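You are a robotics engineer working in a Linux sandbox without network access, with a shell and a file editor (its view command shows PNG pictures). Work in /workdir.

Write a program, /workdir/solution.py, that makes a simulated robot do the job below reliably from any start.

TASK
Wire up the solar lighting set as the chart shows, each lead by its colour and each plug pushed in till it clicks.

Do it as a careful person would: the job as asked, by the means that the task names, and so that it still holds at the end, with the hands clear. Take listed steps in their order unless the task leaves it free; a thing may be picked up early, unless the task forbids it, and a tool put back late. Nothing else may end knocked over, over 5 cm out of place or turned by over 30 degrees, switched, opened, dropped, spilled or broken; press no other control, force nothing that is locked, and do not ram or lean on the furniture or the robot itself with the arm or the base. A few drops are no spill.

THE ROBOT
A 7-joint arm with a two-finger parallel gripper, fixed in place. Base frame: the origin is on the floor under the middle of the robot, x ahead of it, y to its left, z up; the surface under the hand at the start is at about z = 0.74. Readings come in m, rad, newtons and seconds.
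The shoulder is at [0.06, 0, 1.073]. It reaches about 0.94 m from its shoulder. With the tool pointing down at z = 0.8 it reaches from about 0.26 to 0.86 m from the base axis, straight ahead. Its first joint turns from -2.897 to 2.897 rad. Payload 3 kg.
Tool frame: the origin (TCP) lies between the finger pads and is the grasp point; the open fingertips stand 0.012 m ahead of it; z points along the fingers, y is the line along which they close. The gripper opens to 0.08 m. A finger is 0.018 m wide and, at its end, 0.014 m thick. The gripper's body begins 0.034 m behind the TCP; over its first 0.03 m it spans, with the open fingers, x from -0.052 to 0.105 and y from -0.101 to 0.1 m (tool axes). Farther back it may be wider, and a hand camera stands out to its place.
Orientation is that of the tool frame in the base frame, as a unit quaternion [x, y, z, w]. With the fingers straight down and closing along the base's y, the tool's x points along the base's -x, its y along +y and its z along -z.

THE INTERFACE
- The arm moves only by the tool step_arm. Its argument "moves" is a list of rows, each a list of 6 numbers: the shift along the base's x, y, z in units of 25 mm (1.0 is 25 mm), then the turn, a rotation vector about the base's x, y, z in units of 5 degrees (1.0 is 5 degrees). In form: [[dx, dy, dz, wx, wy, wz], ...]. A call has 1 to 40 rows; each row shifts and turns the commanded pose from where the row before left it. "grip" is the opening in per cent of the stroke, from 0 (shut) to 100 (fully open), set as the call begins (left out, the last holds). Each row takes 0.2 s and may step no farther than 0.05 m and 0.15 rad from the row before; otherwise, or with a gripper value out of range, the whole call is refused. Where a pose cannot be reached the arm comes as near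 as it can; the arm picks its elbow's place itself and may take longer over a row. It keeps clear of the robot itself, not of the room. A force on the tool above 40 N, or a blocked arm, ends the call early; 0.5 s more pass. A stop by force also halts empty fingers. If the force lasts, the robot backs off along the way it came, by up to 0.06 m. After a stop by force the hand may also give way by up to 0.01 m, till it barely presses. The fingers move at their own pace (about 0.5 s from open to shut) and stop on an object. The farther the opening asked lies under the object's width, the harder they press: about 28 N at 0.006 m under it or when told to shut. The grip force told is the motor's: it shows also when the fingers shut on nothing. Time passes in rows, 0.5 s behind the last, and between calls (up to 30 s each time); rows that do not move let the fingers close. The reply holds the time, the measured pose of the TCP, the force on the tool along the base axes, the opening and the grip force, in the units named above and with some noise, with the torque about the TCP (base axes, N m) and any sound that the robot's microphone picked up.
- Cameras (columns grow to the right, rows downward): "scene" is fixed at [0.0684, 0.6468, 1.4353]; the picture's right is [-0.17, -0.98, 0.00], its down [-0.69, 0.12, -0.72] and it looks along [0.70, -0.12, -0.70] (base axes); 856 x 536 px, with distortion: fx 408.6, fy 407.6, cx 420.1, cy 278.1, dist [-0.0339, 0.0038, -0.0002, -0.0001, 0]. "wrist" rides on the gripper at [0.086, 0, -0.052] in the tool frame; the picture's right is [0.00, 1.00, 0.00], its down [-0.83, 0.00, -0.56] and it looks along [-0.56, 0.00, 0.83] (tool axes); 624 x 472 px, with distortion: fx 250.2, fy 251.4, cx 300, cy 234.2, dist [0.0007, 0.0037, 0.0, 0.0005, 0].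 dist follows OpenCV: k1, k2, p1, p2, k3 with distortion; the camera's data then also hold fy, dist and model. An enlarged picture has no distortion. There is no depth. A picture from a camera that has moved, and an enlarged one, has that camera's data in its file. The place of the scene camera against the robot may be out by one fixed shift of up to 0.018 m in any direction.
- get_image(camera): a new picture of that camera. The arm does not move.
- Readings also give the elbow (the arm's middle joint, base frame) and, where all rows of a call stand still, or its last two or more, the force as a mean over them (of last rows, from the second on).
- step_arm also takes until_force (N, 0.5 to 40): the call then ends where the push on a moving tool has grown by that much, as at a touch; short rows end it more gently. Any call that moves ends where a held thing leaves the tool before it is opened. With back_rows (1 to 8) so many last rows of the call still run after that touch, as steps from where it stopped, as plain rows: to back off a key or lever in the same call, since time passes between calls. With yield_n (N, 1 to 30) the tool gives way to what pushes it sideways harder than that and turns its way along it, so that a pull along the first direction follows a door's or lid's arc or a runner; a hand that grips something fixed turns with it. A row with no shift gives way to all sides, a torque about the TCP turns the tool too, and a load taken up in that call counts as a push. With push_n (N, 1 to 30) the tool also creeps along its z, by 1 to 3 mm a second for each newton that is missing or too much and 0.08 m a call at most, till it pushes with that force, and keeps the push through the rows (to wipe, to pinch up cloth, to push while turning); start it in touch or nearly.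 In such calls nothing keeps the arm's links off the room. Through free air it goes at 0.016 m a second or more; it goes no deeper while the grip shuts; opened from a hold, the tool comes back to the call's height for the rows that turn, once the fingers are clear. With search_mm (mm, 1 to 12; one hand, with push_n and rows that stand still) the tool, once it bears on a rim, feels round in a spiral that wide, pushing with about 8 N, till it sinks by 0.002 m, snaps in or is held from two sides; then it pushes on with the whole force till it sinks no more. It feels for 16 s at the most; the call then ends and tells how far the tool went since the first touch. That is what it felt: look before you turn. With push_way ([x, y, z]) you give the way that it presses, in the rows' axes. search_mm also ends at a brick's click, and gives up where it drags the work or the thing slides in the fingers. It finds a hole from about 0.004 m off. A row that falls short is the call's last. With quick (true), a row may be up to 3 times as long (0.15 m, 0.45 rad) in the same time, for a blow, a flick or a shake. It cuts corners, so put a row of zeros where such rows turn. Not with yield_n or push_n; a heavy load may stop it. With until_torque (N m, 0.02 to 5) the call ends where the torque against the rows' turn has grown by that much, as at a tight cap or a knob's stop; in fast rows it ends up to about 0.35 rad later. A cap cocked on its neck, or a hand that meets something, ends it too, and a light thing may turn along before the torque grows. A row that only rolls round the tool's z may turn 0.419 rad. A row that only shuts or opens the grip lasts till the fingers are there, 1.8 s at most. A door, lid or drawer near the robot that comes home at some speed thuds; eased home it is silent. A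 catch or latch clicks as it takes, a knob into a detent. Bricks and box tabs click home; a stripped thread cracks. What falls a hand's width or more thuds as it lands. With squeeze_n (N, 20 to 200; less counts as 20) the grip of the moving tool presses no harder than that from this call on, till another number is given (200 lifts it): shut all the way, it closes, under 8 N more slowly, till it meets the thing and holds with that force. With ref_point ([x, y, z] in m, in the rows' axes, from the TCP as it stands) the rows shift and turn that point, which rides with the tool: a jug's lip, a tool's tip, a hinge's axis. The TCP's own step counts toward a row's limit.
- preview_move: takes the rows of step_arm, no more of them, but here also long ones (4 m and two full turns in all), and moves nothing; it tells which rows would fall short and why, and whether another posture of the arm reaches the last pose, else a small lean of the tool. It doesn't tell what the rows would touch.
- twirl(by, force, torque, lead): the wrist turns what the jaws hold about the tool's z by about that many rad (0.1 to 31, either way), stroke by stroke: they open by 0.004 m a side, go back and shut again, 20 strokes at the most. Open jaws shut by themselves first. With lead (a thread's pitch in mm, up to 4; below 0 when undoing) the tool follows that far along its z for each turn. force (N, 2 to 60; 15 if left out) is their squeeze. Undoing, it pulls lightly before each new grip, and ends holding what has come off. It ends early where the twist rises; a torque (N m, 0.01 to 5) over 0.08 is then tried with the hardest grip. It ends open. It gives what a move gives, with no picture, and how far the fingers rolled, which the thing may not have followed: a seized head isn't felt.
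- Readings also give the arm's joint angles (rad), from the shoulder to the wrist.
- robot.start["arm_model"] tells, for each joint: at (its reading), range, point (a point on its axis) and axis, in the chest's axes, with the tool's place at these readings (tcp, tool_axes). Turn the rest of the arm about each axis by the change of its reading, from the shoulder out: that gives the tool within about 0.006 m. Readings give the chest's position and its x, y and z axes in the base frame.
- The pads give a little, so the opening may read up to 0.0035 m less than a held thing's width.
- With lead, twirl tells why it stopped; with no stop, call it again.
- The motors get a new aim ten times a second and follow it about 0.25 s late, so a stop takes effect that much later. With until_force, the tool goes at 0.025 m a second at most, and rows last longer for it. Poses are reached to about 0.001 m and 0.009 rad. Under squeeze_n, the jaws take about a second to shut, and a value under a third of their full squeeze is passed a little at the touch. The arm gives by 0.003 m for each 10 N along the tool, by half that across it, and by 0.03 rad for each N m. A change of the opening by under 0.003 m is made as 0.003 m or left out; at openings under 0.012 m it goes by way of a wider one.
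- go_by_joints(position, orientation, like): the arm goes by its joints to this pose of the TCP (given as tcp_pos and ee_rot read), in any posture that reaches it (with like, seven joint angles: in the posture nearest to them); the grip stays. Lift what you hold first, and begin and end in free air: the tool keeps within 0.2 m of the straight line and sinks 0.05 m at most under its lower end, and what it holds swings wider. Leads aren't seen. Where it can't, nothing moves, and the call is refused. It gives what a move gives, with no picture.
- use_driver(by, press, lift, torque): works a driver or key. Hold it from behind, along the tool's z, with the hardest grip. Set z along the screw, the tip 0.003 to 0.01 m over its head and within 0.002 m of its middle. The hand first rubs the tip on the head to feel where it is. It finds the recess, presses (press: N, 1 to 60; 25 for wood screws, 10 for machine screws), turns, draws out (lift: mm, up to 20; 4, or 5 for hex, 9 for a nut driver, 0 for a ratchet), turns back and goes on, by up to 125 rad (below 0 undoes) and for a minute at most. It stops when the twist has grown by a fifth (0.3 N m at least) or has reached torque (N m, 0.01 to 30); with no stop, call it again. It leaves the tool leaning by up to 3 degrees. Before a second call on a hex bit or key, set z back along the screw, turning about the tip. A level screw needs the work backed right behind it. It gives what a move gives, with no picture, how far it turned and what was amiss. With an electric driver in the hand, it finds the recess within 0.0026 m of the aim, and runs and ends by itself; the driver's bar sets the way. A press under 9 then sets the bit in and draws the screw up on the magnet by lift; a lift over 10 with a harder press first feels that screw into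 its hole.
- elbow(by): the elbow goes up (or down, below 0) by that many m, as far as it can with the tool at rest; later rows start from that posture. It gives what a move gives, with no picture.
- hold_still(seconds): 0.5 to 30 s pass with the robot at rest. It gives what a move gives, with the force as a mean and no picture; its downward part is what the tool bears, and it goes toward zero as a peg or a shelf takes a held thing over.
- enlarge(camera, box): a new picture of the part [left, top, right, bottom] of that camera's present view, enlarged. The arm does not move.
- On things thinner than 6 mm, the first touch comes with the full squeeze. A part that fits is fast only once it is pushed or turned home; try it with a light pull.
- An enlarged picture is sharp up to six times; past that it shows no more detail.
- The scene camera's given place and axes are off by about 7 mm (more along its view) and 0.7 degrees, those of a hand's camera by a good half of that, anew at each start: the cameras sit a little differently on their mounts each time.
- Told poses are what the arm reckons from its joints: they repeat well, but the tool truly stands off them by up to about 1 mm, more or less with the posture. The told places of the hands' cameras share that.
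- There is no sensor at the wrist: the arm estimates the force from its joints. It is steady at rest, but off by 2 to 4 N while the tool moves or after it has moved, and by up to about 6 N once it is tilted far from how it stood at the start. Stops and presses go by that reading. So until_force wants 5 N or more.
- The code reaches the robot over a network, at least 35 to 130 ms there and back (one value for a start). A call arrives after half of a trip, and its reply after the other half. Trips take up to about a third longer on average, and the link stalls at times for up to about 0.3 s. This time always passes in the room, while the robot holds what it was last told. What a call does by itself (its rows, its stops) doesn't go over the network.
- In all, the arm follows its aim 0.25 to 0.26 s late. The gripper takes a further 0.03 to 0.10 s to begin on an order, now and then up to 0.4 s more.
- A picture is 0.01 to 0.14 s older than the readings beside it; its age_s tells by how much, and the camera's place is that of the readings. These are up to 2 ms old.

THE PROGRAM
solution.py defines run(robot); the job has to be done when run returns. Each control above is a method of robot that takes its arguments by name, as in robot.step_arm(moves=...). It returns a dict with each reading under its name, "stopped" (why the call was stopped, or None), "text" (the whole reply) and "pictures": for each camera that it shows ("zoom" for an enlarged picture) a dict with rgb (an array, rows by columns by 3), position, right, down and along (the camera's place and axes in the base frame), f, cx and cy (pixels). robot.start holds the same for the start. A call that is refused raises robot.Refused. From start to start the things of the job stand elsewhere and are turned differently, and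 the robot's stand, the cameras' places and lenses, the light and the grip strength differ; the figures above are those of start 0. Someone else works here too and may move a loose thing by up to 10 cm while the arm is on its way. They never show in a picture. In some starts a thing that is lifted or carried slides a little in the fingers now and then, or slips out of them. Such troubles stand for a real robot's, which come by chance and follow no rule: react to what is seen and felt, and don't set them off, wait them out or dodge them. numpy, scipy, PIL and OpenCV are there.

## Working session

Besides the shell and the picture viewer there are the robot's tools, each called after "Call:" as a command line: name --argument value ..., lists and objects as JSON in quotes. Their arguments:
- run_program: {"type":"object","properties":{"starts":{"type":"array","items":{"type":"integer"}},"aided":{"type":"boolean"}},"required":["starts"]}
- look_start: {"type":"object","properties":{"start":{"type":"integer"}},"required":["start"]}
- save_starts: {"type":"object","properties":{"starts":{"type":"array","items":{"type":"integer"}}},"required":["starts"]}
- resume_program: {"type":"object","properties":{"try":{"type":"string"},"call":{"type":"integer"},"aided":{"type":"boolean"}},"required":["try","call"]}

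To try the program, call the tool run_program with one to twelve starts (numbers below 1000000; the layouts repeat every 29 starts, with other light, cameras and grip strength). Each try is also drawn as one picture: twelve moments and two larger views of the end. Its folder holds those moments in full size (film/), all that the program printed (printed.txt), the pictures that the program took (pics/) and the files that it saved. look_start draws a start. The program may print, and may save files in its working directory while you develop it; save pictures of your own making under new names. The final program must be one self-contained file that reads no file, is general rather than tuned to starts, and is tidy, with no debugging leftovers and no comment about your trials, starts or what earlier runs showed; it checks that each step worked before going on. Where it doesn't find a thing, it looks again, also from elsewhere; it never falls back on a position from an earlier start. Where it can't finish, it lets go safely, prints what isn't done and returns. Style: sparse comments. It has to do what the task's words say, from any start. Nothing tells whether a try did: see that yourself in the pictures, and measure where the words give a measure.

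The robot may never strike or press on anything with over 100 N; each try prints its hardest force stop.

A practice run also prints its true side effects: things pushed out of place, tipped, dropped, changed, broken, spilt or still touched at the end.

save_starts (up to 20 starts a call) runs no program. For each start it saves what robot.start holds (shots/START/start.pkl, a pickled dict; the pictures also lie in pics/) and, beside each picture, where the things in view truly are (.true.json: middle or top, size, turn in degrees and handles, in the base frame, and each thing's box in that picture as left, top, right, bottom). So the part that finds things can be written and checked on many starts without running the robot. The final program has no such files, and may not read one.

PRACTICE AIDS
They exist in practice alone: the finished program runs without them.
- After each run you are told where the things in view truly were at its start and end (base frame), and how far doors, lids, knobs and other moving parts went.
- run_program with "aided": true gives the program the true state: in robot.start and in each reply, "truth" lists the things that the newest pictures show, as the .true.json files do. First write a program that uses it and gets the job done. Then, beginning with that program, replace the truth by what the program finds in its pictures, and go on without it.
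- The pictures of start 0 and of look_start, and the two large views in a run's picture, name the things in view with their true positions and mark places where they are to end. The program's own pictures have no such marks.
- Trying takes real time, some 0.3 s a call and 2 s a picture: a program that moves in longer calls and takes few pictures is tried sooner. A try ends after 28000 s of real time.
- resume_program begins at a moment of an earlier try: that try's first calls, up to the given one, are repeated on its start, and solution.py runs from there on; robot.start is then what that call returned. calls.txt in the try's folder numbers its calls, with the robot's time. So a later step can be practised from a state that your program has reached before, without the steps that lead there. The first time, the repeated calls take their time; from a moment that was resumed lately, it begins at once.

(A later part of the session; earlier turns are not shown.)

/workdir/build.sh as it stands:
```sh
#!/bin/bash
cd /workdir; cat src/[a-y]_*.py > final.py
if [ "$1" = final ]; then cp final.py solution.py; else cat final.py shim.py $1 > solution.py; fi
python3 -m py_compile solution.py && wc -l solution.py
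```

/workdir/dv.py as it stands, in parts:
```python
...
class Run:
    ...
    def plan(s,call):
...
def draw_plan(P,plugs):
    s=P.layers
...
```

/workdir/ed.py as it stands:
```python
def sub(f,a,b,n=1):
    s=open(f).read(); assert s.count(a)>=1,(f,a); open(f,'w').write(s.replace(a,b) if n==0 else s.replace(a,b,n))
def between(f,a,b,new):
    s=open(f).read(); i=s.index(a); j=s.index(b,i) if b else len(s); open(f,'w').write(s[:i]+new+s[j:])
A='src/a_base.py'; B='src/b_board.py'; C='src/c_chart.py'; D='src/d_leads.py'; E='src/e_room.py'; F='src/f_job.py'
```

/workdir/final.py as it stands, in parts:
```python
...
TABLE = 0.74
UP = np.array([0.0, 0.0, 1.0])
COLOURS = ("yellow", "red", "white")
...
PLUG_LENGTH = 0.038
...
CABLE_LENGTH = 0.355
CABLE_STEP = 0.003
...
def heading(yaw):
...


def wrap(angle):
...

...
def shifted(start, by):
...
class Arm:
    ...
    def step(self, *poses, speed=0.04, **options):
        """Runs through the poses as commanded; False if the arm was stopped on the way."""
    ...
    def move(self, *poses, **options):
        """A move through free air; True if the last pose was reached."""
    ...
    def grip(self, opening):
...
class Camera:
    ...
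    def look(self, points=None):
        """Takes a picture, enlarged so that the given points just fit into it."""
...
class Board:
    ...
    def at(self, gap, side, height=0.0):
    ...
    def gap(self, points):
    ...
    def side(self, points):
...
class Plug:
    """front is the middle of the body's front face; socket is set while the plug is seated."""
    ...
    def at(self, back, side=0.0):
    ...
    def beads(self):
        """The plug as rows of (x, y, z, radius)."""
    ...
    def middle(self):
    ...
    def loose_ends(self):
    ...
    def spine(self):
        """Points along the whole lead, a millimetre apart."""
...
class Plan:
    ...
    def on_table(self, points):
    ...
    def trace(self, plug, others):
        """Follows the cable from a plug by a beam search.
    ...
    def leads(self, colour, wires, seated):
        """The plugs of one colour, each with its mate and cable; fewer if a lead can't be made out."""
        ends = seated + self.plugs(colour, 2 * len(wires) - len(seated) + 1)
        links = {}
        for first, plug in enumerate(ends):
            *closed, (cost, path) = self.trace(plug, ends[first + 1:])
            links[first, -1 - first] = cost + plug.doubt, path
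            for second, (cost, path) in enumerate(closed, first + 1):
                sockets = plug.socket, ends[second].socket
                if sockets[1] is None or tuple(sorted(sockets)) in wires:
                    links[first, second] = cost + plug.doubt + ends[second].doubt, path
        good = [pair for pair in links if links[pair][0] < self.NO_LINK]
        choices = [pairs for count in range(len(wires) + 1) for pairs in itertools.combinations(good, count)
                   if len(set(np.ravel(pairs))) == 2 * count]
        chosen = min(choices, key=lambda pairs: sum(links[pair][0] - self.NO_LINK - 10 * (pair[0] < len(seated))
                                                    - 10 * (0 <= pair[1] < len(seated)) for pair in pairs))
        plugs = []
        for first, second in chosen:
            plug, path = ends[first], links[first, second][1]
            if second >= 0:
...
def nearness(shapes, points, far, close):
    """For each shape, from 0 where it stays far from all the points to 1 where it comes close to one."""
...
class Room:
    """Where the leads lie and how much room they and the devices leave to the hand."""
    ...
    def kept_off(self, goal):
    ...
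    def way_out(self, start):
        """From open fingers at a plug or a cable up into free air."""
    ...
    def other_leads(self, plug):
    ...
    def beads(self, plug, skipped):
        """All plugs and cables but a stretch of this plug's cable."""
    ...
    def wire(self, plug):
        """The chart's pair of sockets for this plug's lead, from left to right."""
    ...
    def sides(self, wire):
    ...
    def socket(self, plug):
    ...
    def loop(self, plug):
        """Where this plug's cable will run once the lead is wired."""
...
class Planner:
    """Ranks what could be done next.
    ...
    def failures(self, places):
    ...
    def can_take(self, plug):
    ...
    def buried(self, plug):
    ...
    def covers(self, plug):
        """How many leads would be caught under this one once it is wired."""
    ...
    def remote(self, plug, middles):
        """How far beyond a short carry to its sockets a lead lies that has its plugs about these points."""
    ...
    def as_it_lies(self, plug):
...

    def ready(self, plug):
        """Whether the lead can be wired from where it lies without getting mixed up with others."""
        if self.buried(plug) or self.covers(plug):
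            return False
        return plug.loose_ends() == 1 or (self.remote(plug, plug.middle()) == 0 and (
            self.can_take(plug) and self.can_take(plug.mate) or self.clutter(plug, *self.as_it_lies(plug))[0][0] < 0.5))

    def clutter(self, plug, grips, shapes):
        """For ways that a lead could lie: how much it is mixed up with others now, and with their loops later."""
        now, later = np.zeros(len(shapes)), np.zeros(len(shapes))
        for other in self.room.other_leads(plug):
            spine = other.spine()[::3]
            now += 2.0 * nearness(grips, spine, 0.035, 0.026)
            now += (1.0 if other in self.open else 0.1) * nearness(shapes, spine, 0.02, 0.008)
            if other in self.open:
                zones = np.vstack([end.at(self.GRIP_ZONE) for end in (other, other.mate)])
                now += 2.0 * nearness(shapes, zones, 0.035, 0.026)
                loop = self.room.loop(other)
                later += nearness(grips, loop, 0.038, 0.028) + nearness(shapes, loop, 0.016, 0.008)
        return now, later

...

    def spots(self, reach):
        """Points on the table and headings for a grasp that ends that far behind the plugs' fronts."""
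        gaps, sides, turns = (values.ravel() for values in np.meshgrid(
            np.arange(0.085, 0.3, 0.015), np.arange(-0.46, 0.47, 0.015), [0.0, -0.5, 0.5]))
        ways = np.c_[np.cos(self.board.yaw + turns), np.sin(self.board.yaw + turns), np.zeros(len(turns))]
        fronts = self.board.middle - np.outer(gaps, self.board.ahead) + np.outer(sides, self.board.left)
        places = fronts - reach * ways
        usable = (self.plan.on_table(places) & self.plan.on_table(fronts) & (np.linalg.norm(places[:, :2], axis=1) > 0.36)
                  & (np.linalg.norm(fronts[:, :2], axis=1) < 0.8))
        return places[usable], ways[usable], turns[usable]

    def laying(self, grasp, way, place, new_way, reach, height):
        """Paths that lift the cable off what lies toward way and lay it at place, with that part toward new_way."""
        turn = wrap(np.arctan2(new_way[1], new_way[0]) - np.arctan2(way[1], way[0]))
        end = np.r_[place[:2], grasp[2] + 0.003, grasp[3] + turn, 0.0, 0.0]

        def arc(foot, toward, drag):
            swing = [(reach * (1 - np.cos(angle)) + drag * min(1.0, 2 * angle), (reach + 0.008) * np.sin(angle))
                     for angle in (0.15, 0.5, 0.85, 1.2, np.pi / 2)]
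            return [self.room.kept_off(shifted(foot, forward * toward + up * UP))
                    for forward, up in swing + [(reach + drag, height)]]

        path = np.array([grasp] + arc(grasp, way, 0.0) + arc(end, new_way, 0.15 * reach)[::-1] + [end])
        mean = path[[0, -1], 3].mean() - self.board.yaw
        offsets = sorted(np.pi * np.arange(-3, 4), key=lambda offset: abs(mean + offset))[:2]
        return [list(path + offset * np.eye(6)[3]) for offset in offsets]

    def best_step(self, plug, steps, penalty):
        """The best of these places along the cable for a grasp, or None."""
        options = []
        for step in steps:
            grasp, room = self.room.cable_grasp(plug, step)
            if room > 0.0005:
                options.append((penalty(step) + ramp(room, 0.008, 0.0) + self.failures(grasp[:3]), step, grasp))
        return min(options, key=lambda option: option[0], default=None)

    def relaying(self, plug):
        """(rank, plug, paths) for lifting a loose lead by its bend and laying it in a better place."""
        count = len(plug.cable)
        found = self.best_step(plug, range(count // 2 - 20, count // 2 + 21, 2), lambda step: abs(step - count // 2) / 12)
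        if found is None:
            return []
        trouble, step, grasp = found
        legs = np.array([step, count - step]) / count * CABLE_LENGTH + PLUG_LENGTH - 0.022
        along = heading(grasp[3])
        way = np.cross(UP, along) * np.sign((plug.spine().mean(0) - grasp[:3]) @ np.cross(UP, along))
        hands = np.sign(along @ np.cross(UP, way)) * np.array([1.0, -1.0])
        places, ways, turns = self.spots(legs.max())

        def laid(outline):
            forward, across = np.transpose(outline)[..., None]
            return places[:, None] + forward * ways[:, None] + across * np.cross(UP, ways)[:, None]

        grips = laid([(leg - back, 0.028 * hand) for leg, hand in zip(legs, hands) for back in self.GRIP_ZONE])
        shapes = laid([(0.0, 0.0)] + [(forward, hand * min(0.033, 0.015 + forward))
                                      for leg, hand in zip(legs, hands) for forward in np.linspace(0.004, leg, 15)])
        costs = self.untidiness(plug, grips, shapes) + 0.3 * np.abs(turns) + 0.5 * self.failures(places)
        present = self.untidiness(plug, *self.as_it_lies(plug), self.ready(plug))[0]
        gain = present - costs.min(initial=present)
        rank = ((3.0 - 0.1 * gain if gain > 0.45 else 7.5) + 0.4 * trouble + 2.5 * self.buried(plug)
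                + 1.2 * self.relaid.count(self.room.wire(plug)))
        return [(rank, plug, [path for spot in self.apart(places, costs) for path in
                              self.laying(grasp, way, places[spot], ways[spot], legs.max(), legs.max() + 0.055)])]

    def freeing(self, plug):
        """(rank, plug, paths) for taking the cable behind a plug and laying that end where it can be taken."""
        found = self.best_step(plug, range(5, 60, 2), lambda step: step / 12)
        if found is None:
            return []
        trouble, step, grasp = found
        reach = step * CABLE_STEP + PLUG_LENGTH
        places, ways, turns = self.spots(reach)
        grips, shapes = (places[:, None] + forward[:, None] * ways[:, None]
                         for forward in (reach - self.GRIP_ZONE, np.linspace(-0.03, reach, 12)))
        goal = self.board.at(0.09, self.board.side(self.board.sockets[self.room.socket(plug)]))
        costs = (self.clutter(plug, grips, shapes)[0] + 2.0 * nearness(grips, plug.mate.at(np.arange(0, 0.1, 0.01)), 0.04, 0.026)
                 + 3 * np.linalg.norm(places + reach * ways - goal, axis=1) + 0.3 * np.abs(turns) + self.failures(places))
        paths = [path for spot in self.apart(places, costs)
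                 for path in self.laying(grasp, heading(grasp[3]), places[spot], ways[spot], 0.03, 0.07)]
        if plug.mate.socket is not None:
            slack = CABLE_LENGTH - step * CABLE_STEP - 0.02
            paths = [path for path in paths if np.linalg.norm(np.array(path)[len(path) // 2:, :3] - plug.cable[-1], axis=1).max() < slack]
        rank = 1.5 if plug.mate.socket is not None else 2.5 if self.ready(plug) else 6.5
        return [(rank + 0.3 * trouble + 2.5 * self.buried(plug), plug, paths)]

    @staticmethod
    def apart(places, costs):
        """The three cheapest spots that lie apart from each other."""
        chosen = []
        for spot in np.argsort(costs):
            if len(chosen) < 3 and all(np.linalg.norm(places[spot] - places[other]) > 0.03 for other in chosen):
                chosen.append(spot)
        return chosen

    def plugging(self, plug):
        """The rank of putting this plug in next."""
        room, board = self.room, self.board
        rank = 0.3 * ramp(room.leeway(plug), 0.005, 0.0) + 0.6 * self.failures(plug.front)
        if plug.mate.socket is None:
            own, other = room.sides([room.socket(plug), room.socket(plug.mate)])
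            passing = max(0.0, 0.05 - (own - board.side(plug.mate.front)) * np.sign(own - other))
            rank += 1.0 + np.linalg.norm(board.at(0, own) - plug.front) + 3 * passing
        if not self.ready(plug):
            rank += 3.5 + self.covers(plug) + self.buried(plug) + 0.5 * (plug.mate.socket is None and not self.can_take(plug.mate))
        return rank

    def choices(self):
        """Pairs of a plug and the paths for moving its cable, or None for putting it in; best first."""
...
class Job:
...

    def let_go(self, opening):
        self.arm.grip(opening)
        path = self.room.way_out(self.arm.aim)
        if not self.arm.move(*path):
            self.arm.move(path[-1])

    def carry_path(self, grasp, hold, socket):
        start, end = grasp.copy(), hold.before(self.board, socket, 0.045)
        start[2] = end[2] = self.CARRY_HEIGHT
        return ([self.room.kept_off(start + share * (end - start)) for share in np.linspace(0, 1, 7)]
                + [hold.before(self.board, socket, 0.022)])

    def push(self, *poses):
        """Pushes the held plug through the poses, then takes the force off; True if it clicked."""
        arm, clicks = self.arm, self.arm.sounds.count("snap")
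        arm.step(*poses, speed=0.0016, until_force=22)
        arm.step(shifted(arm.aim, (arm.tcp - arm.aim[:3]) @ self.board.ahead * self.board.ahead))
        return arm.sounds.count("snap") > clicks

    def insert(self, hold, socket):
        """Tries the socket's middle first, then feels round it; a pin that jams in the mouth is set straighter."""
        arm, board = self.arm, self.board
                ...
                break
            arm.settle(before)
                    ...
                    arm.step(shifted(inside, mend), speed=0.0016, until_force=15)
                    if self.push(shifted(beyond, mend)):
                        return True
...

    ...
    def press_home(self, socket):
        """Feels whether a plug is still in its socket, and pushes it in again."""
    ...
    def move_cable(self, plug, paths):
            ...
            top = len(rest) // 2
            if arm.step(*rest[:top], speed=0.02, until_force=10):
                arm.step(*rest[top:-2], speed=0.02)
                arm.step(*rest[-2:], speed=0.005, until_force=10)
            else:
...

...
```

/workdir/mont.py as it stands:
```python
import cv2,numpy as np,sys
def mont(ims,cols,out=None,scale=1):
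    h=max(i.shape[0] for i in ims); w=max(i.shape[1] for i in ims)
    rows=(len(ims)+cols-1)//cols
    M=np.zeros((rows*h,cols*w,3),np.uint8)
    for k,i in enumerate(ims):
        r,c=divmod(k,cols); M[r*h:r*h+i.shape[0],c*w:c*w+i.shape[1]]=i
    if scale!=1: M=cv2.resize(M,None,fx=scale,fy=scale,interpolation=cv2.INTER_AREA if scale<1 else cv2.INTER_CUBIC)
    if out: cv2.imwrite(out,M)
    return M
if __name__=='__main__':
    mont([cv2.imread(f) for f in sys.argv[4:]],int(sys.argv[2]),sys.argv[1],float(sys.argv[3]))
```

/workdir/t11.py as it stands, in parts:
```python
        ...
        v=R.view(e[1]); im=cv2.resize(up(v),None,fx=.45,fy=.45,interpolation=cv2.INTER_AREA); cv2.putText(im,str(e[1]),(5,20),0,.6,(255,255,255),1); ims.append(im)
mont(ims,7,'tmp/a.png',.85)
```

```bash
cd /workdir && cat > t18.py <<'EOF'
import sys
from dv import *
R=Run(sys.argv[1]); a,z=int(sys.argv[2]),int(sys.argv[3]); b=R.board
for e in R.calls:
    if a<=e[1]<=z:
        o=e[3]; p=np.array(o['tcp_pos']); F=np.array(o['ft_force'])
        print(e[1],e[2],'t%.1f g%.1f s%.1f z%.1f'%(o['t'],b.gap(p)*1e3,b.side(p)*1e3,(p[2]-TABLE)*1e3),'F %.1f %.1f %.1f'%(F@b.ahead,F@b.left,F[2]),'w%.4f G%.0f'%(o['gripper_width'],o['grasp_force']),o.get('heard') or '', (o['stopped'] or '')[:40])
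EOF
python3 t18.py 022_start30 208 222; python3 t18.py 022_start30 236 244; python3 - <<'EOF'
from dv import *
R=Run('022_start30')
for v in R.vs:
    if v[1]>220:
        t=v[3]; t=t['things'] if isinstance(t,dict) else t
        print(v[1],[(x['centre'],x['tilt'],x['yaw']) for x in t if x['name']=='white plug' and x['centre'][2]>.77 and R.board.side(np.array(x['centre']))>-.05])
EOF
```

```text
208 step_arm t384.6 g105.4 s35.3 z16.4 F -1.4 1.4 0.1 w0.0116 G25  
209 step_arm t387.4 g46.5 s-9.9 z49.9 F -1.1 -1.0 -1.3 w0.0116 G25  
210 step_arm t388.4 g38.3 s-10.3 z49.9 F -1.2 -0.5 -1.5 w0.0116 G25  
211 step_arm t389.1 g38.1 s-9.8 z49.7 F -0.7 0.0 -0.8 w0.0116 G25  
212 step_arm t392.8 g25.5 s-9.5 z47.2 F 0.1 -1.0 -3.7 w0.0116 G25  stopped in row 15: the force on the tool
213 step_arm t393.6 g25.5 s-9.5 z47.5 F -1.0 -1.2 -7.7 w0.0116 G25  
214 step_arm t395.1 g26.3 s-9.8 z52.8 F 1.7 -0.6 -6.5 w0.0116 G25  
215 step_arm t397.4 g23.0 s-9.8 z53.0 F -20.9 2.8 -1.6 w0.0119 G25  
216 step_arm t398.1 g23.0 s-9.8 z53.1 F -2.6 0.1 -5.8 w0.0116 G25  
217 step_arm t399.6 g28.7 s-10.5 z49.4 F -0.6 0.1 -1.2 w0.0116 G25  
218 step_arm t401.8 g22.3 s-9.8 z49.3 F -16.9 1.9 1.3 w0.0116 G25  
219 step_arm t402.6 g20.5 s-9.5 z49.3 F 6.6 -0.4 -5.1 w0.0116 G25 snap 
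220 step_arm t403.9 g20.5 s-9.5 z49.3 F -1.3 0.2 -1.6 w0.0246 G0  
221 step_arm t406.3 g220.8 s-10.2 z271.5 F 1.2 -0.0 -1.6 w0.0246 G0  
236 step_arm t428.4 g92.8 s-55.5 z16.1 F -0.1 0.7 -0.6 w0.0119 G25  
237 step_arm t432.3 g45.7 s-197.8 z49.1 F -2.1 0.1 -0.3 w0.0116 G25  
238 step_arm t433.3 g38.0 s-197.2 z49.0 F -2.1 -0.3 -1.1 w0.0119 G25  
239 step_arm t434.1 g38.2 s-197.4 z50.3 F -1.8 -0.1 -1.2 w0.0119 G25  
240 step_arm t434.8 g37.4 s-197.8 z49.2 F -2.1 0.3 -0.7 w0.0119 G25  
241 step_arm t438.7 g23.1 s-197.5 z49.1 F -6.3 2.8 -1.5 w0.0119 G24 snap stopped in row 15: the force on the tool
242 step_arm t439.5 g23.2 s-197.5 z48.8 F -5.9 2.3 -1.6 w0.0119 G25  
243 step_arm t440.4 g22.3 s-198.2 z49.7 F -2.6 0.3 -2.0 w0.0248 G0  
244 step_arm t442.7 g219.7 s-198.3 z269.9 F 0.0 0.7 -0.9 w0.0248 G0  
224 [([0.724, -0.16, 0.779], 92, -90.0)]
225 [([0.724, -0.16, 0.779], 92, -90.0)]
227 [([0.724, -0.16, 0.779], 92, -90.0)]
230 [([0.724, -0.16, 0.779], 92, -90.0)]
249 [([0.724, -0.16, 0.779], 92, -90.0)]
250 [([0.724, -0.16, 0.779], 92, -90.0)]
265 [([0.724, -0.16, 0.779], 92, -90.0)]
266 [([0.724, -0.16, 0.779], 92, -90.0)]
268 [([0.724, -0.16, 0.779], 92, -90.0)]
270 [([0.724, -0.16, 0.779], 92, -90.0)]
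290 [([0.724, -0.16, 0.779], 92, -90.0)]
291 [([0.724, -0.16, 0.779], 92, -90.0)]
305 [([0.724, -0.16, 0.779], 92, -90.0)]
306 [([0.724, -0.16, 0.779], 92, -90.0)]
308 [([0.724, -0.16, 0.779], 92, -90.0)]
310 [([0.724, -0.16, 0.779], 92, -90.0)]
326 [([0.724, -0.16, 0.779], 92, -90.0)]
327 [([0.724, -0.16, 0.779], 92, -90.0)]
```

```bash
cd /workdir && cat > x7.py <<'EOF'
def tr(job,tag):
    job.camera.look(); t=TRUTH[0]; t=t['things'] if isinstance(t,dict) else t
    a=job.arm
    print(tag,'g%.1f z%.1f'%(job.board.gap(a.tcp)*1e3,(a.tcp[2]-TABLE)*1e3),a.force,[(x['centre'],x['tilt'],x['yaw']) for x in t if x['name']=='white plug' and x['centre'][2]>.77 and job.board.side(np.array(x['centre']))>-.05])
def experiment(job):
    arm=job.arm; b=job.board
    tr(job,'start')
    arm.step(shifted(arm.aim,0.008*b.ahead),speed=0.0016,until_force=20); tr(job,'pushed')
    arm.step(shifted(arm.aim, (arm.tcp - arm.aim[:3]) @ b.ahead * b.ahead)); tr(job,'eased')
    job.room=Room(b,job.wires,job.seated,[])
    job.let_go(0.025); tr(job,'let go')
    job.press_home(5); tr(job,'pressed')
EOF
python3 mkres.py 022_start30 219 x7.py
```

```text
1447 solution.py
```

Call:
resume_program --try "022_start30" --call 219 --aided true

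```text
start 30: the program ran to its end; ended at 423 s after 18 calls; force stops 0; side effects: none; picture: runs/024_start30/film.png
truly, at the start (base frame, m): yellow lead middle [0.495, -0.288, 0.745]; yellow plug middle [0.599, -0.257, 0.746], turned 116.0 degrees; yellow plug middle [0.574, -0.324, 0.748], turned 54.0 degrees; yellow lead middle [0.521, 0.18, 0.743]; yellow plug middle [0.632, 0.16, 0.746], turned -121.0 degrees; yellow plug middle [0.591, 0.091, 0.746], turned -121.0 degrees; red lead middle [0.561, -0.114, 0.744]; red plug middle [0.662, -0.081, 0.746], turned -91.0 degrees; red plug middle [0.669, -0.13, 0.746], turned -81.0 degrees; white lead middle [0.49, -0.489, 0.743]; white plug middle [0.559, -0.4, 0.746], turned -59.0 degrees; white plug middle [0.6, -0.468, 0.746], turned -59.0 degrees; white lead middle [0.539, -0.166, 0.743]; white plug middle [0.643, -0.113, 0.746], turned -80.0 degrees; white plug middle [0.644, -0.192, 0.746], turned -83.0 degrees
truly, at the end (base frame, m): yellow lead middle [0.626, -0.022, 0.768]; yellow plug middle [0.726, -0.06, 0.78], turned 90.0 degrees; yellow plug middle [0.726, 0.018, 0.78], turned 90.0 degrees; yellow lead middle [0.623, 0.107, 0.76]; yellow plug middle [0.726, 0.145, 0.78], turned -90.0 degrees; yellow plug middle [0.726, 0.062, 0.78], turned -90.0 degrees; red lead middle [0.399, -0.277, 0.743]; red plug middle [0.484, -0.231, 0.747], turned -70.0 degrees; red plug middle [0.504, -0.243, 0.747], turned -49.0 degrees; white lead middle [0.623, -0.432, 0.76]; white plug middle [0.726, -0.392, 0.78], turned -90.0 degrees; white plug middle [0.726, -0.465, 0.78], turned -90.0 degrees; white lead middle [0.593, -0.162, 0.752]; white plug middle [0.725, -0.16, 0.78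], turned -90.0 degrees; white plug middle [0.656, -0.206, 0.747], turned -88.0 degrees
start g20.6 z49.4 [ 6.6 -0.4 -5.1] [([0.724, -0.16, 0.779], 92, -90.0)]
pushed g18.4 z49.5 [-11.8   2.4  -1.7] [([0.726, -0.16, 0.78], 91, -90.0)]
eased g18.5 z49.4 [ 5.4  0.9 -5.9] [([0.726, -0.16, 0.78], 92, -90.0)]
let go g219.7 z269.6 [-1.2 -0.5 -0.2] [([0.726, -0.16, 0.78], 92, -90.0)]
   #233 step_arm stopped=stopped in row 7: the force on the tool changed by as much as was aske heard=None F=[-1.2, 0.3, -0.7] w=0.0116 
  PRESS #236 5 True
pressed g220.1 z270.4 [-0.9  1.6 -1.4] [([0.725, -0.16, 0.78], 91, -90.0)]
END seated [0, 1, 2, 3, 5, 8, 9] calls 237 real 24
```

```bash
cd /workdir && cp -r src src_v2 && cat > /tmp/e.py <<'EOF'
import sys; sys.path.insert(0,'/workdir')
from ed import *
# tracer
between(D,'''            *closed, (cost, path) = self.trace(plug, ends[first + 1:])''','''            for second, (cost, path) in enumerate(closed''','''            *closed, (cost, path) = self.trace(plug, ends[first + 1:])
            if not any(plug.socket in wire and set(wire) <= {end.socket for end in seated} for wire in wires):
                links[first, -1 - first] = cost + plug.doubt, path
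''')
sub(D,'''                if sockets[1] is None or tuple(sorted(sockets)) in wires:
                    links[first, second] = cost + plug.doubt + ends[second].doubt, path
''','''                if path is not None and (sockets[1] is None or tuple(sorted(sockets)) in wires):
                    # A cable that stands up or is kinked traces badly, yet its plugs still belong together.
                    eased = min(cost, 29.0 - 14.0 * np.exp(-max(cost - 15.0, 0.0) / 40.0))
                    links[first, second] = eased + plug.doubt + ends[second].doubt, path
''')
# planner
between(E,'''    def ready(self, plug):''','''    def clutter(''','''    def passing(self, plug):
        """How far this plug's cable would be from passing clear of its loose mate on the way to its socket."""
        if plug.mate.socket is not None:
            return 0.0
        own, other = self.room.sides([self.room.socket(plug), self.room.socket(plug.mate)])
        return 0.03 - (own - self.board.side(plug.mate.front)) * np.sign(own - other)

    def ready(self, plug):
        """Whether the lead can be wired from where it lies without getting mixed up with others or itself."""
        if self.buried(plug) or self.covers(plug):
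            return False
        if plug.loose_ends() == 1:
            return True
        free = [end for end in (plug, plug.mate) if self.can_take(end)]
        return (self.remote(plug, plug.middle()) == 0 and any(self.passing(end) <= 0 for end in free)
                and (len(free) == 2 or self.clutter(plug, *self.as_it_lies(plug))[0][0] < 0.5))

''')
between(E,'''    def laying(self''','''        turn = wrap(''','''    def laying(self, grasp, way, place, new_way, reach, height, draw=0.0):
        """Paths that lift the cable off what lies toward way and lay it at place, with that part toward new_way.

        The cable is first drawn back by draw.
        """
''')
sub(E,'arc(grasp, way, 0.0)','arc(grasp, way, -draw)')
between(E,'''    def freeing(self''','''    @staticmethod
    def apart''','''    def freeing(self, plug):
        """(rank, plug, paths) for taking the cable behind a plug and laying that end where it can be taken."""
        room = self.room
        found = self.best_step(plug, range(5, 60, 2), lambda step: step / 12)
        if found is None:
            return []
        trouble, step, grasp = found
        way, reach = heading(grasp[3]), step * CABLE_STEP + PLUG_LENGTH
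        rest = room.beads(plug, slice(0, step + 12))
        crossed = cKDTree(rest[:, :2]).query(plug.spine()[:int(1000 * reach), :2])[0] < 0.008
        draw = min(0.02 + 0.001 * np.flatnonzero(crossed).max(), 0.08) if crossed.any() else 0.0
        places, ways, turns = self.spots(reach)
        if plug.mate.socket is not None:
            slack = CABLE_LENGTH - step * CABLE_STEP - 0.06
            draw = np.clip(slack + 0.03 - np.linalg.norm(grasp[:3] - plug.cable[-1]), 0.0, draw)
            usable = np.linalg.norm(places - plug.cable[-1], axis=1) < slack
            places, ways, turns = places[usable], ways[usable], turns[usable]
        grips, shapes = (places[:, None] + forward[:, None] * ways[:, None]
                         for forward in (reach - self.GRIP_ZONE, np.linspace(-0.03, reach, 12)))
        goal = self.board.at(0.09, room.sides([room.socket(plug)])[0])
        costs = (self.clutter(plug, grips, shapes)[0] + 3 * np.linalg.norm(places + reach * ways - goal, axis=1)
                 + 3.0 * nearness(grips, plug.mate.at(np.arange(0, 0.15, 0.01)), 0.04, 0.026)
                 + sum(nearness(grips, other.spine()[::3], 0.07, 0.026) for other in room.other_leads(plug))
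                 + 0.3 * np.abs(turns) + 0.5 * self.failures(places))
        paths = [path for spot in self.apart(places, costs)
                 for path in self.laying(grasp, way, places[spot], ways[spot], reach - 0.023, reach + 0.017, draw)]
        if not paths:
            wired = room.loop(plug)[step if room.socket(plug) == room.wire(plug)[0] else -step]
            paths = self.laying(grasp, way, wired, way, 0.0, 0.02)
        rank = 1.5 if plug.mate.socket is not None else 2.5 if self.ready(plug) else 6.5
        return [(rank + 0.3 * trouble + 2.5 * self.buried(plug), plug, paths)]

''')
between(E,'''        if plug.mate.socket is None:
            own, other = room.sides([room.socket(plug), room.socket(plug.mate)])''','''        if not self.ready(plug):''','''        if plug.mate.socket is None:
            passing = self.passing(plug)
            rank += (1.0 + np.linalg.norm(board.sockets[room.socket(plug)] - plug.front)
                     + 3 * max(0.0, passing + 0.02) + 3.0 * (passing > 0))
''')
# job
between(F,'''    def let_go(self''','''    def carry_path''','''    def let_go(self, opening):
        """Away from the sockets the fingers open fully just above the table, so that no cable stays hung on them."""
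        arm = self.arm
        arm.grip(opening)
        if self.board.gap(arm.tcp) > 0.05:
            arm.step(shifted(arm.aim, 0.013 * UP), speed=0.007)
            arm.grip(0.08)
        path = self.room.way_out(arm.aim)
        if not arm.move(*path):
            arm.move(path[-1])

''')
between(F,'''    def push(self''','''    def insert(''','''    def push(self, *poses, firm=False):
        """Pushes the held plug through the poses, then takes the force off; True if it clicked.

        A plug that clicks only at the very end, or any that clicks if firm is set, gets a second push.
        """
        arm, ahead, clicks = self.arm, self.board.ahead, self.arm.sounds.count("snap")
        arm.step(*poses, speed=0.0016, until_force=22)
        late = arm.sounds.count("snap") == clicks
        arm.step(shifted(arm.aim, (arm.tcp - arm.aim[:3]) @ ahead * ahead))
        clicked = arm.sounds.count("snap") > clicks
        if clicked and (late or firm):
            self.push(shifted(arm.aim, 0.008 * ahead))
        return clicked

''')
sub(F,'if self.push(shifted(beyond, mend)):','if self.push(shifted(beyond, mend), firm=True):')
sub(F,'''            if arm.step(*rest[:top], speed=0.02, until_force=10):
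                arm.step(*rest[top:-2], speed=0.02)
                arm.step''','''            tether = {"until_force": 10} if plug.loose_ends() == 1 else {}
            if arm.step(*rest[:top], speed=0.02, until_force=10) and arm.step(*rest[top:-2], speed=0.02, **tether):
                arm.step''')
EOF
python3 /tmp/e.py && ./build.sh && cat > t19.py <<'EOF'
# t19.py run call [run call ...]: planner choices drawn on the survey (re-traced)
import sys,time
from dv import *
ims=[]; args=sys.argv[1:]
while args:
    R=Run(args[0]); call=int(args[1]); args=args[2:]; b=R.board
    e=[e for e in R.surveys if e[1]==call][0]; P=R.plan(call); seated=e[2]
    home=lambda s:Plug(seated[s],b.sockets[s],b.yaw,socket=s)
    ps=[]
    for c in COLOURS: ps+=P.leads(c,[w[1:] for w in R.wires if w[0]==c],[home(s) for s in seated if seated[s]==c])
    t=time.time(); pl=Planner(Room(b,R.wires,seated,ps),P,[],[]); ch=pl.choices(); t=time.time()-t
    im=draw_plan(P,ps); im[np.ascontiguousarray(P.table[:400,::-1][:,160:1160])<.5]+=np.uint8(40)
    px=lambda p:(int(1319-160-((p-P.origin)@P.frame[1])/P.PIXEL),int((p-P.origin)@P.frame[0]/P.PIXEL))
    for k,(c,pp) in enumerate(ch[:3]):
        if not pp: cv2.putText(im,str(k),px(c.front),0,.9,(255,255,0),2)
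        else:
            p=pp[0]; cv2.polylines(im,[np.array([px(q[:3]) for q in p])],False,(0,128+127*(k==0),255*(k>0)),1+(k==0)); cv2.putText(im,str(k),px(p[0][:3]),0,.9,(0,255,0),2); cv2.circle(im,px(p[-1][:3]),5,(0,255,0),-1)
    cv2.putText(im,'%s %d n=%d %.1fs'%(R.dir[5:],call,len(ps),t),(10,385),0,.8,(255,255,255),2); ims.append(im)
mont(ims,3 if len(ims)>4 else 2,'tmp/a.png',.55 if len(ims)>4 else .75)
EOF
grep -h ^survey runs/022_start31/printed.txt | tail -12 | cut -c1-60; python3 t19.py 022_start37 186 022_start37 209 022_start41 268 022_start41 289 022_start41 102 022_start31 158 022_start31 177 022_start31 385 018_start53 192
```

```text
1458 solution.py
survey #220 t=412 seated=0123489 n=10 
survey #236 t=440 seated=0123489 n=10 
survey #251 t=486 seated=0123489 n=10 
survey #277 t=533 seated=0123489 n=10 HIDDEN W[g11.9 s-407.2
survey #285 t=547 seated=0123489 n=10 
survey #299 t=572 seated=0123489 n=10 
survey #359 t=667 seated=012389 n=10 
survey #385 t=728 seated=012389 n=10 HIDDEN W[g7.7 s-341.4 z
survey #419 t=778 seated=0123689 n=10 HIDDEN W[g7.9 s-339.9 
survey #454 t=832 seated=01234689 n=10 HIDDEN W[g6.2 s-338.1
survey #470 t=853 seated=01234689 n=10 HIDDEN W[g7.1 s-340.5
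survey #486 t=880 seated=01234689 n=10 HIDDEN W[g152.3 s-336
```

View /workdir/tmp/a.png

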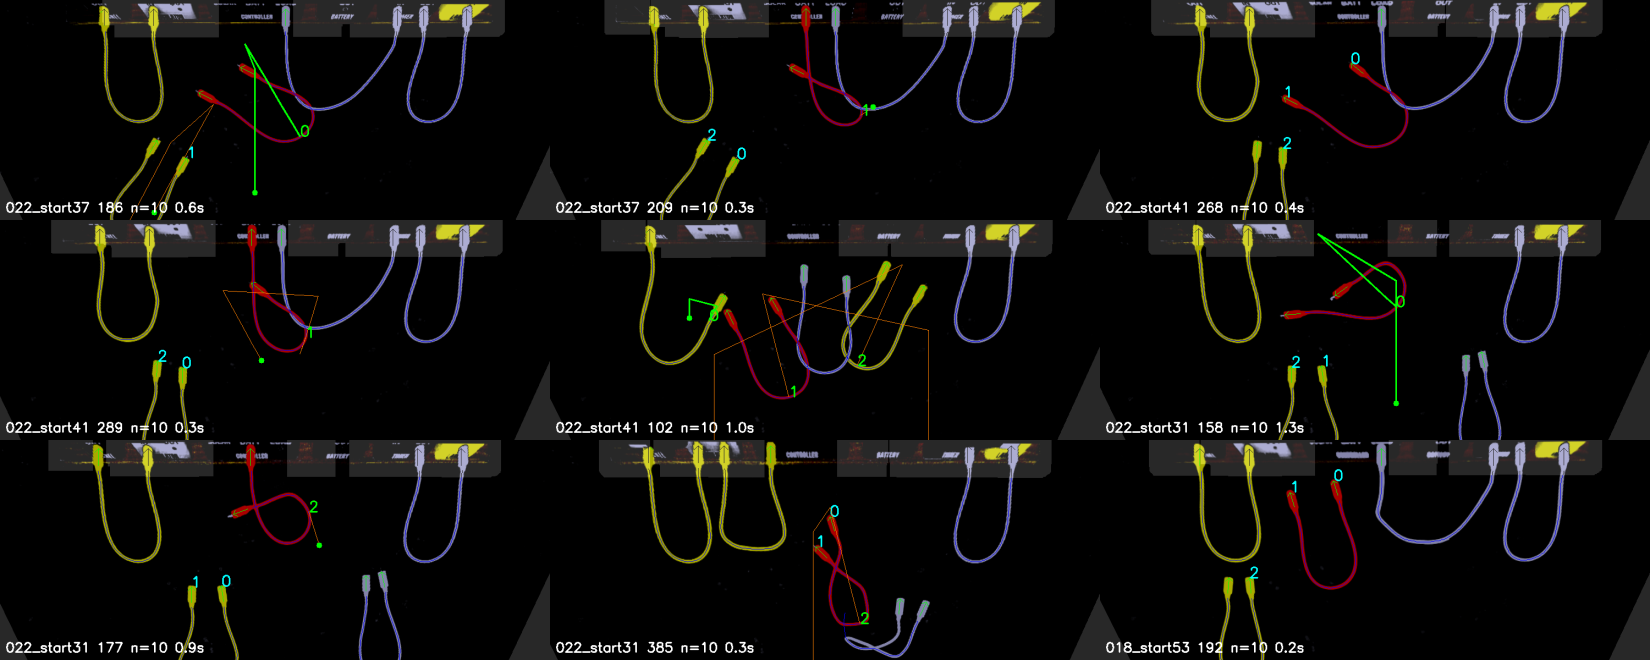

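```bash
cd /workdir && cat > /tmp/e.py <<'EOF'
import sys; sys.path.insert(0,'/workdir')
from ed import *
between(E,'''    def spots(self''','''    def best_step''','''    def spots(self, reach, turns):
        """Points on the table and headings for a grasp that ends that far behind the plugs' fronts."""
        gaps, sides, turns = (values.ravel() for values in np.meshgrid(
            np.arange(0.085, 0.3, 0.015), np.arange(-0.46, 0.47, 0.015), turns))
        ways = np.c_[np.cos(self.board.yaw + turns), np.sin(self.board.yaw + turns), np.zeros(len(turns))]
        fronts = self.board.middle - np.outer(gaps, self.board.ahead) + np.outer(sides, self.board.left)
        places = fronts - reach * ways
        usable = (self.plan.on_table(places) & self.plan.on_table(fronts) & (gaps > 0.06 + 0.045 * np.abs(turns))
                  & (np.linalg.norm(places[:, :2], axis=1) > 0.36) & (np.linalg.norm(fronts[:, :2], axis=1) < 0.8))
        return places[usable], ways[usable], turns[usable]

    def laying(self, grasp, way, place, new_way, reach, height, caught=False, tether=None):
        """Paths that lift the cable off what lies toward way and lay it at place, with that part toward new_way.

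        A part that is caught under something is drawn out backward; tether is a point and the greatest distance from it.
        """
        turn = wrap(np.arctan2(new_way[1], new_way[0]) - np.arctan2(way[1], way[0]))
        end = np.r_[place[:2], grasp[2] + 0.003, grasp[3] + turn, 0.0, 0.0]

        def allowed(goal):
            if tether:
                offset = goal[:3] - tether[0]
                goal = shifted(goal, offset * min(0.0, tether[1] / np.linalg.norm(offset) - 1))
            return self.room.kept_off(goal)

        def arc(foot, toward, drag):
            swing = [(reach * (1 - np.cos(angle)) + drag * min(1.0, 2 * angle), (reach + 0.008) * np.sin(angle))
                     for angle in (0.15, 0.5, 0.85, 1.2, np.pi / 2)]
            return [allowed(shifted(foot, forward * toward + up * UP)) for forward, up in swing + [(reach + drag, height)]]

        lift = arc(shifted(grasp, -0.04 * way), np.zeros(3), 0.0) if caught else arc(grasp, way, 0.0)
        path = np.array([grasp] + lift + arc(end, new_way, 0.15 * reach)[::-1] + [end])
        mean = path[[0, -1], 3].mean() - self.board.yaw
        offsets = sorted(np.pi * np.arange(-3, 4), key=lambda offset: abs(mean + offset))[:2]
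        return [list(path + offset * np.eye(6)[3]) for offset in offsets]

''')
sub(E,'self.spots(legs.max())','self.spots(legs.max(), [0.0, -0.5, 0.5])')
between(E,'''        rest = room.beads(plug, slice(0, step + 12))''','''        grips, shapes = (places[:, None]''','''        around = cKDTree(room.beads(plug, slice(0, step + 12))[:, :2])
        caught = around.query(plug.spine()[:int(1000 * reach), :2])[0].min() < 0.006
        places, ways, turns = self.spots(reach, np.linspace(-1.5, 1.5, 7))
        tether = None
        if plug.mate.socket is not None:
            tether = plug.cable[-1], CABLE_LENGTH - step * CABLE_STEP - 0.035
            usable = np.linalg.norm(places - tether[0], axis=1) < tether[1] - 0.025
            places, ways, turns = places[usable], ways[usable], turns[usable]
''')
between(E,'''                 for path in self.laying(grasp, way, places[spot], ways[spot], reach - 0.023''','''        rank = 1.5 if''','''                 for path in self.laying(grasp, way, places[spot], ways[spot], reach - 0.023, reach + 0.017, caught, tether)]
''')
EOF
python3 /tmp/e.py && ./build.sh && python3 t19.py 022_start37 209 022_start41 289 022_start41 102  022_start31 177 022_start31 220 018_start53 212 2>&1 | tail -3;  grep -h ^survey runs/018_start53/printed.txt | cut -c1-50 | tail -6
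```

```text
1460 solution.py
    e=[e for e in R.surveys if e[1]==call][0]; P=R.plan(call); seated=e[2]
      ~~~~~~~~~~~~~~~~~~~~~~~~~~~~~~~~~~~~^^^
IndexError: list index out of range
survey #192 t=329 seated=015789 n=10 
survey #215 t=362 seated=0145789 n=10 
survey #229 t=387 seated=0145789 n=10 
survey #251 t=419 seated=01456789 n=10 
survey #274 t=453 seated=013456789 n=10 
survey #298 t=494 seated=0123456789 n=10 
```

```bash
cd /workdir && python3 t19.py 022_start37 209 022_start41 289 022_start41 102  022_start31 177 022_start31 220 018_start53 215 2>&1 | tail -3; grep -h ^survey runs/022_start37/printed.txt | cut -c1-50 | tail -7
```

```text
survey #186 t=338 seated=015789 n=10 
survey #209 t=378 seated=0145789 n=10 
survey #231 t=415 seated=01345789 n=10 
survey #247 t=445 seated=01345789 n=10 
survey #270 t=482 seated=012345789 n=10 
survey #272 t=482 seated=012345789 n=10 
survey #274 t=482 seated=012345789 n=10 
```

View /workdir/tmp/a.png

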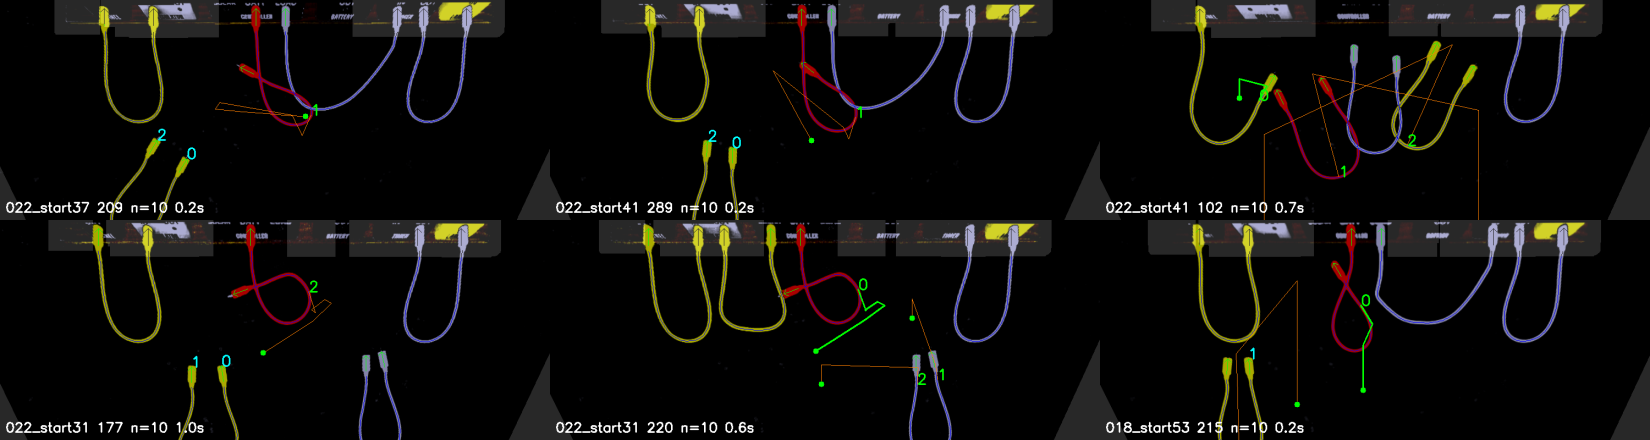

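```bash
cd /workdir && python3 mkres.py 022_start37 268
```

```text
1476 solution.py
```

Call:
resume_program --try "022_start37" --call 268 --aided true

```text
start 37: the program ran to its end; ended at 605 s after 61 calls; force stops 0; side effects: none; picture: runs/025_start37/film.png
truly, at the start (base frame, m): yellow lead middle [0.494, -0.138, 0.743]; yellow plug middle [0.606, -0.137, 0.746], turned -111.0 degrees; yellow plug middle [0.578, -0.212, 0.746], turned -111.0 degrees; yellow lead middle [0.403, 0.242, 0.743]; yellow plug middle [0.515, 0.24, 0.746], turned -112.0 degrees; yellow plug middle [0.486, 0.166, 0.746], turned -112.0 degrees; red lead middle [0.479, 0.036, 0.744]; red plug middle [0.566, 0.107, 0.746], turned -70.0 degrees; red plug middle [0.592, 0.032, 0.747], turned -72.0 degrees; white lead middle [0.436, -0.25, 0.743]; white plug middle [0.547, -0.264, 0.746], turned -118.0 degrees; white plug middle [0.51, -0.335, 0.746], turned -118.0 degrees; white lead middle [0.487, -0.03, 0.744]; white plug middle [0.598, -0.009, 0.746], turned -100.0 degrees; white plug middle [0.583, -0.087, 0.746], turned -102.0 degrees
truly, at the end (base frame, m): yellow lead middle [0.572, 0.076, 0.76]; yellow plug middle [0.676, 0.118, 0.78], turned -90.0 degrees; yellow plug middle [0.676, 0.04, 0.78], turned -90.0 degrees; yellow lead middle [0.573, 0.206, 0.76]; yellow plug middle [0.676, 0.245, 0.78], turned -90.0 degrees; yellow plug middle [0.676, 0.162, 0.78], turned -90.0 degrees; red lead middle [0.578, -0.088, 0.76]; red plug middle [0.676, -0.01, 0.78], turned -90.0 degrees; red plug middle [0.676, -0.16, 0.779], turned -89.0 degrees; white lead middle [0.573, -0.325, 0.76]; white plug middle [0.676, -0.292, 0.78], turned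 -90.0 degrees; white plug middle [0.676, -0.365, 0.78], turned -91.0 degrees; white lead middle [0.581, -0.153, 0.76]; white plug middle [0.676, -0.06, 0.78], turned -90.0 degrees; white plug middle [0.676, -0.248, 0.779], turned -91.0 degrees
survey #270 t=0 seated=012345789 n=10 
  grasp #275 g170 s-67 z13 y-24 w=0.0033 
  cable #282 R True g170 s-67 z13 y-24 -> g187 s-23 z16 y-86 top 163
survey #288 t=526 seated=012345789 n=10 
  grasp #294 g175 s-77 z13 y-12 w=0.0033 
  cable #301 R True g175 s-77 z13 y-12 -> g216 s4 z16 y-86 top 158
survey #305 t=565 seated=012345789 n=10 
  fit #309 R[g90.4 s3.2 z6.5 y26.3 p0.0] -> R[g90.0 s2.1 z6.4 y24.3 p-3.8] q=1.00 err(fwd -1.0 lat 1.3 z 0.5 yaw 1.3) tilt 87
  grasp #316 g111 s-7 z17 y24 w=0.0119 
   #320 step_arm stopped=stopped in row 15: the force on the tool changed by as much as was ask heard=snap F=[-0.1, -1.2, 0.0] w=0.0119 
  insert #321 6 True w=0.0119 tilt 31.6
survey #329 t=605 seated=0123456789 n=10 
END seated [0, 1, 2, 3, 4, 5, 6, 7, 8, 9] calls 329 real 205
```

```bash
cd /workdir && python3 sv.py 025_start37 0 999 && ./build.sh
```

```text
4
1460 solution.py
```

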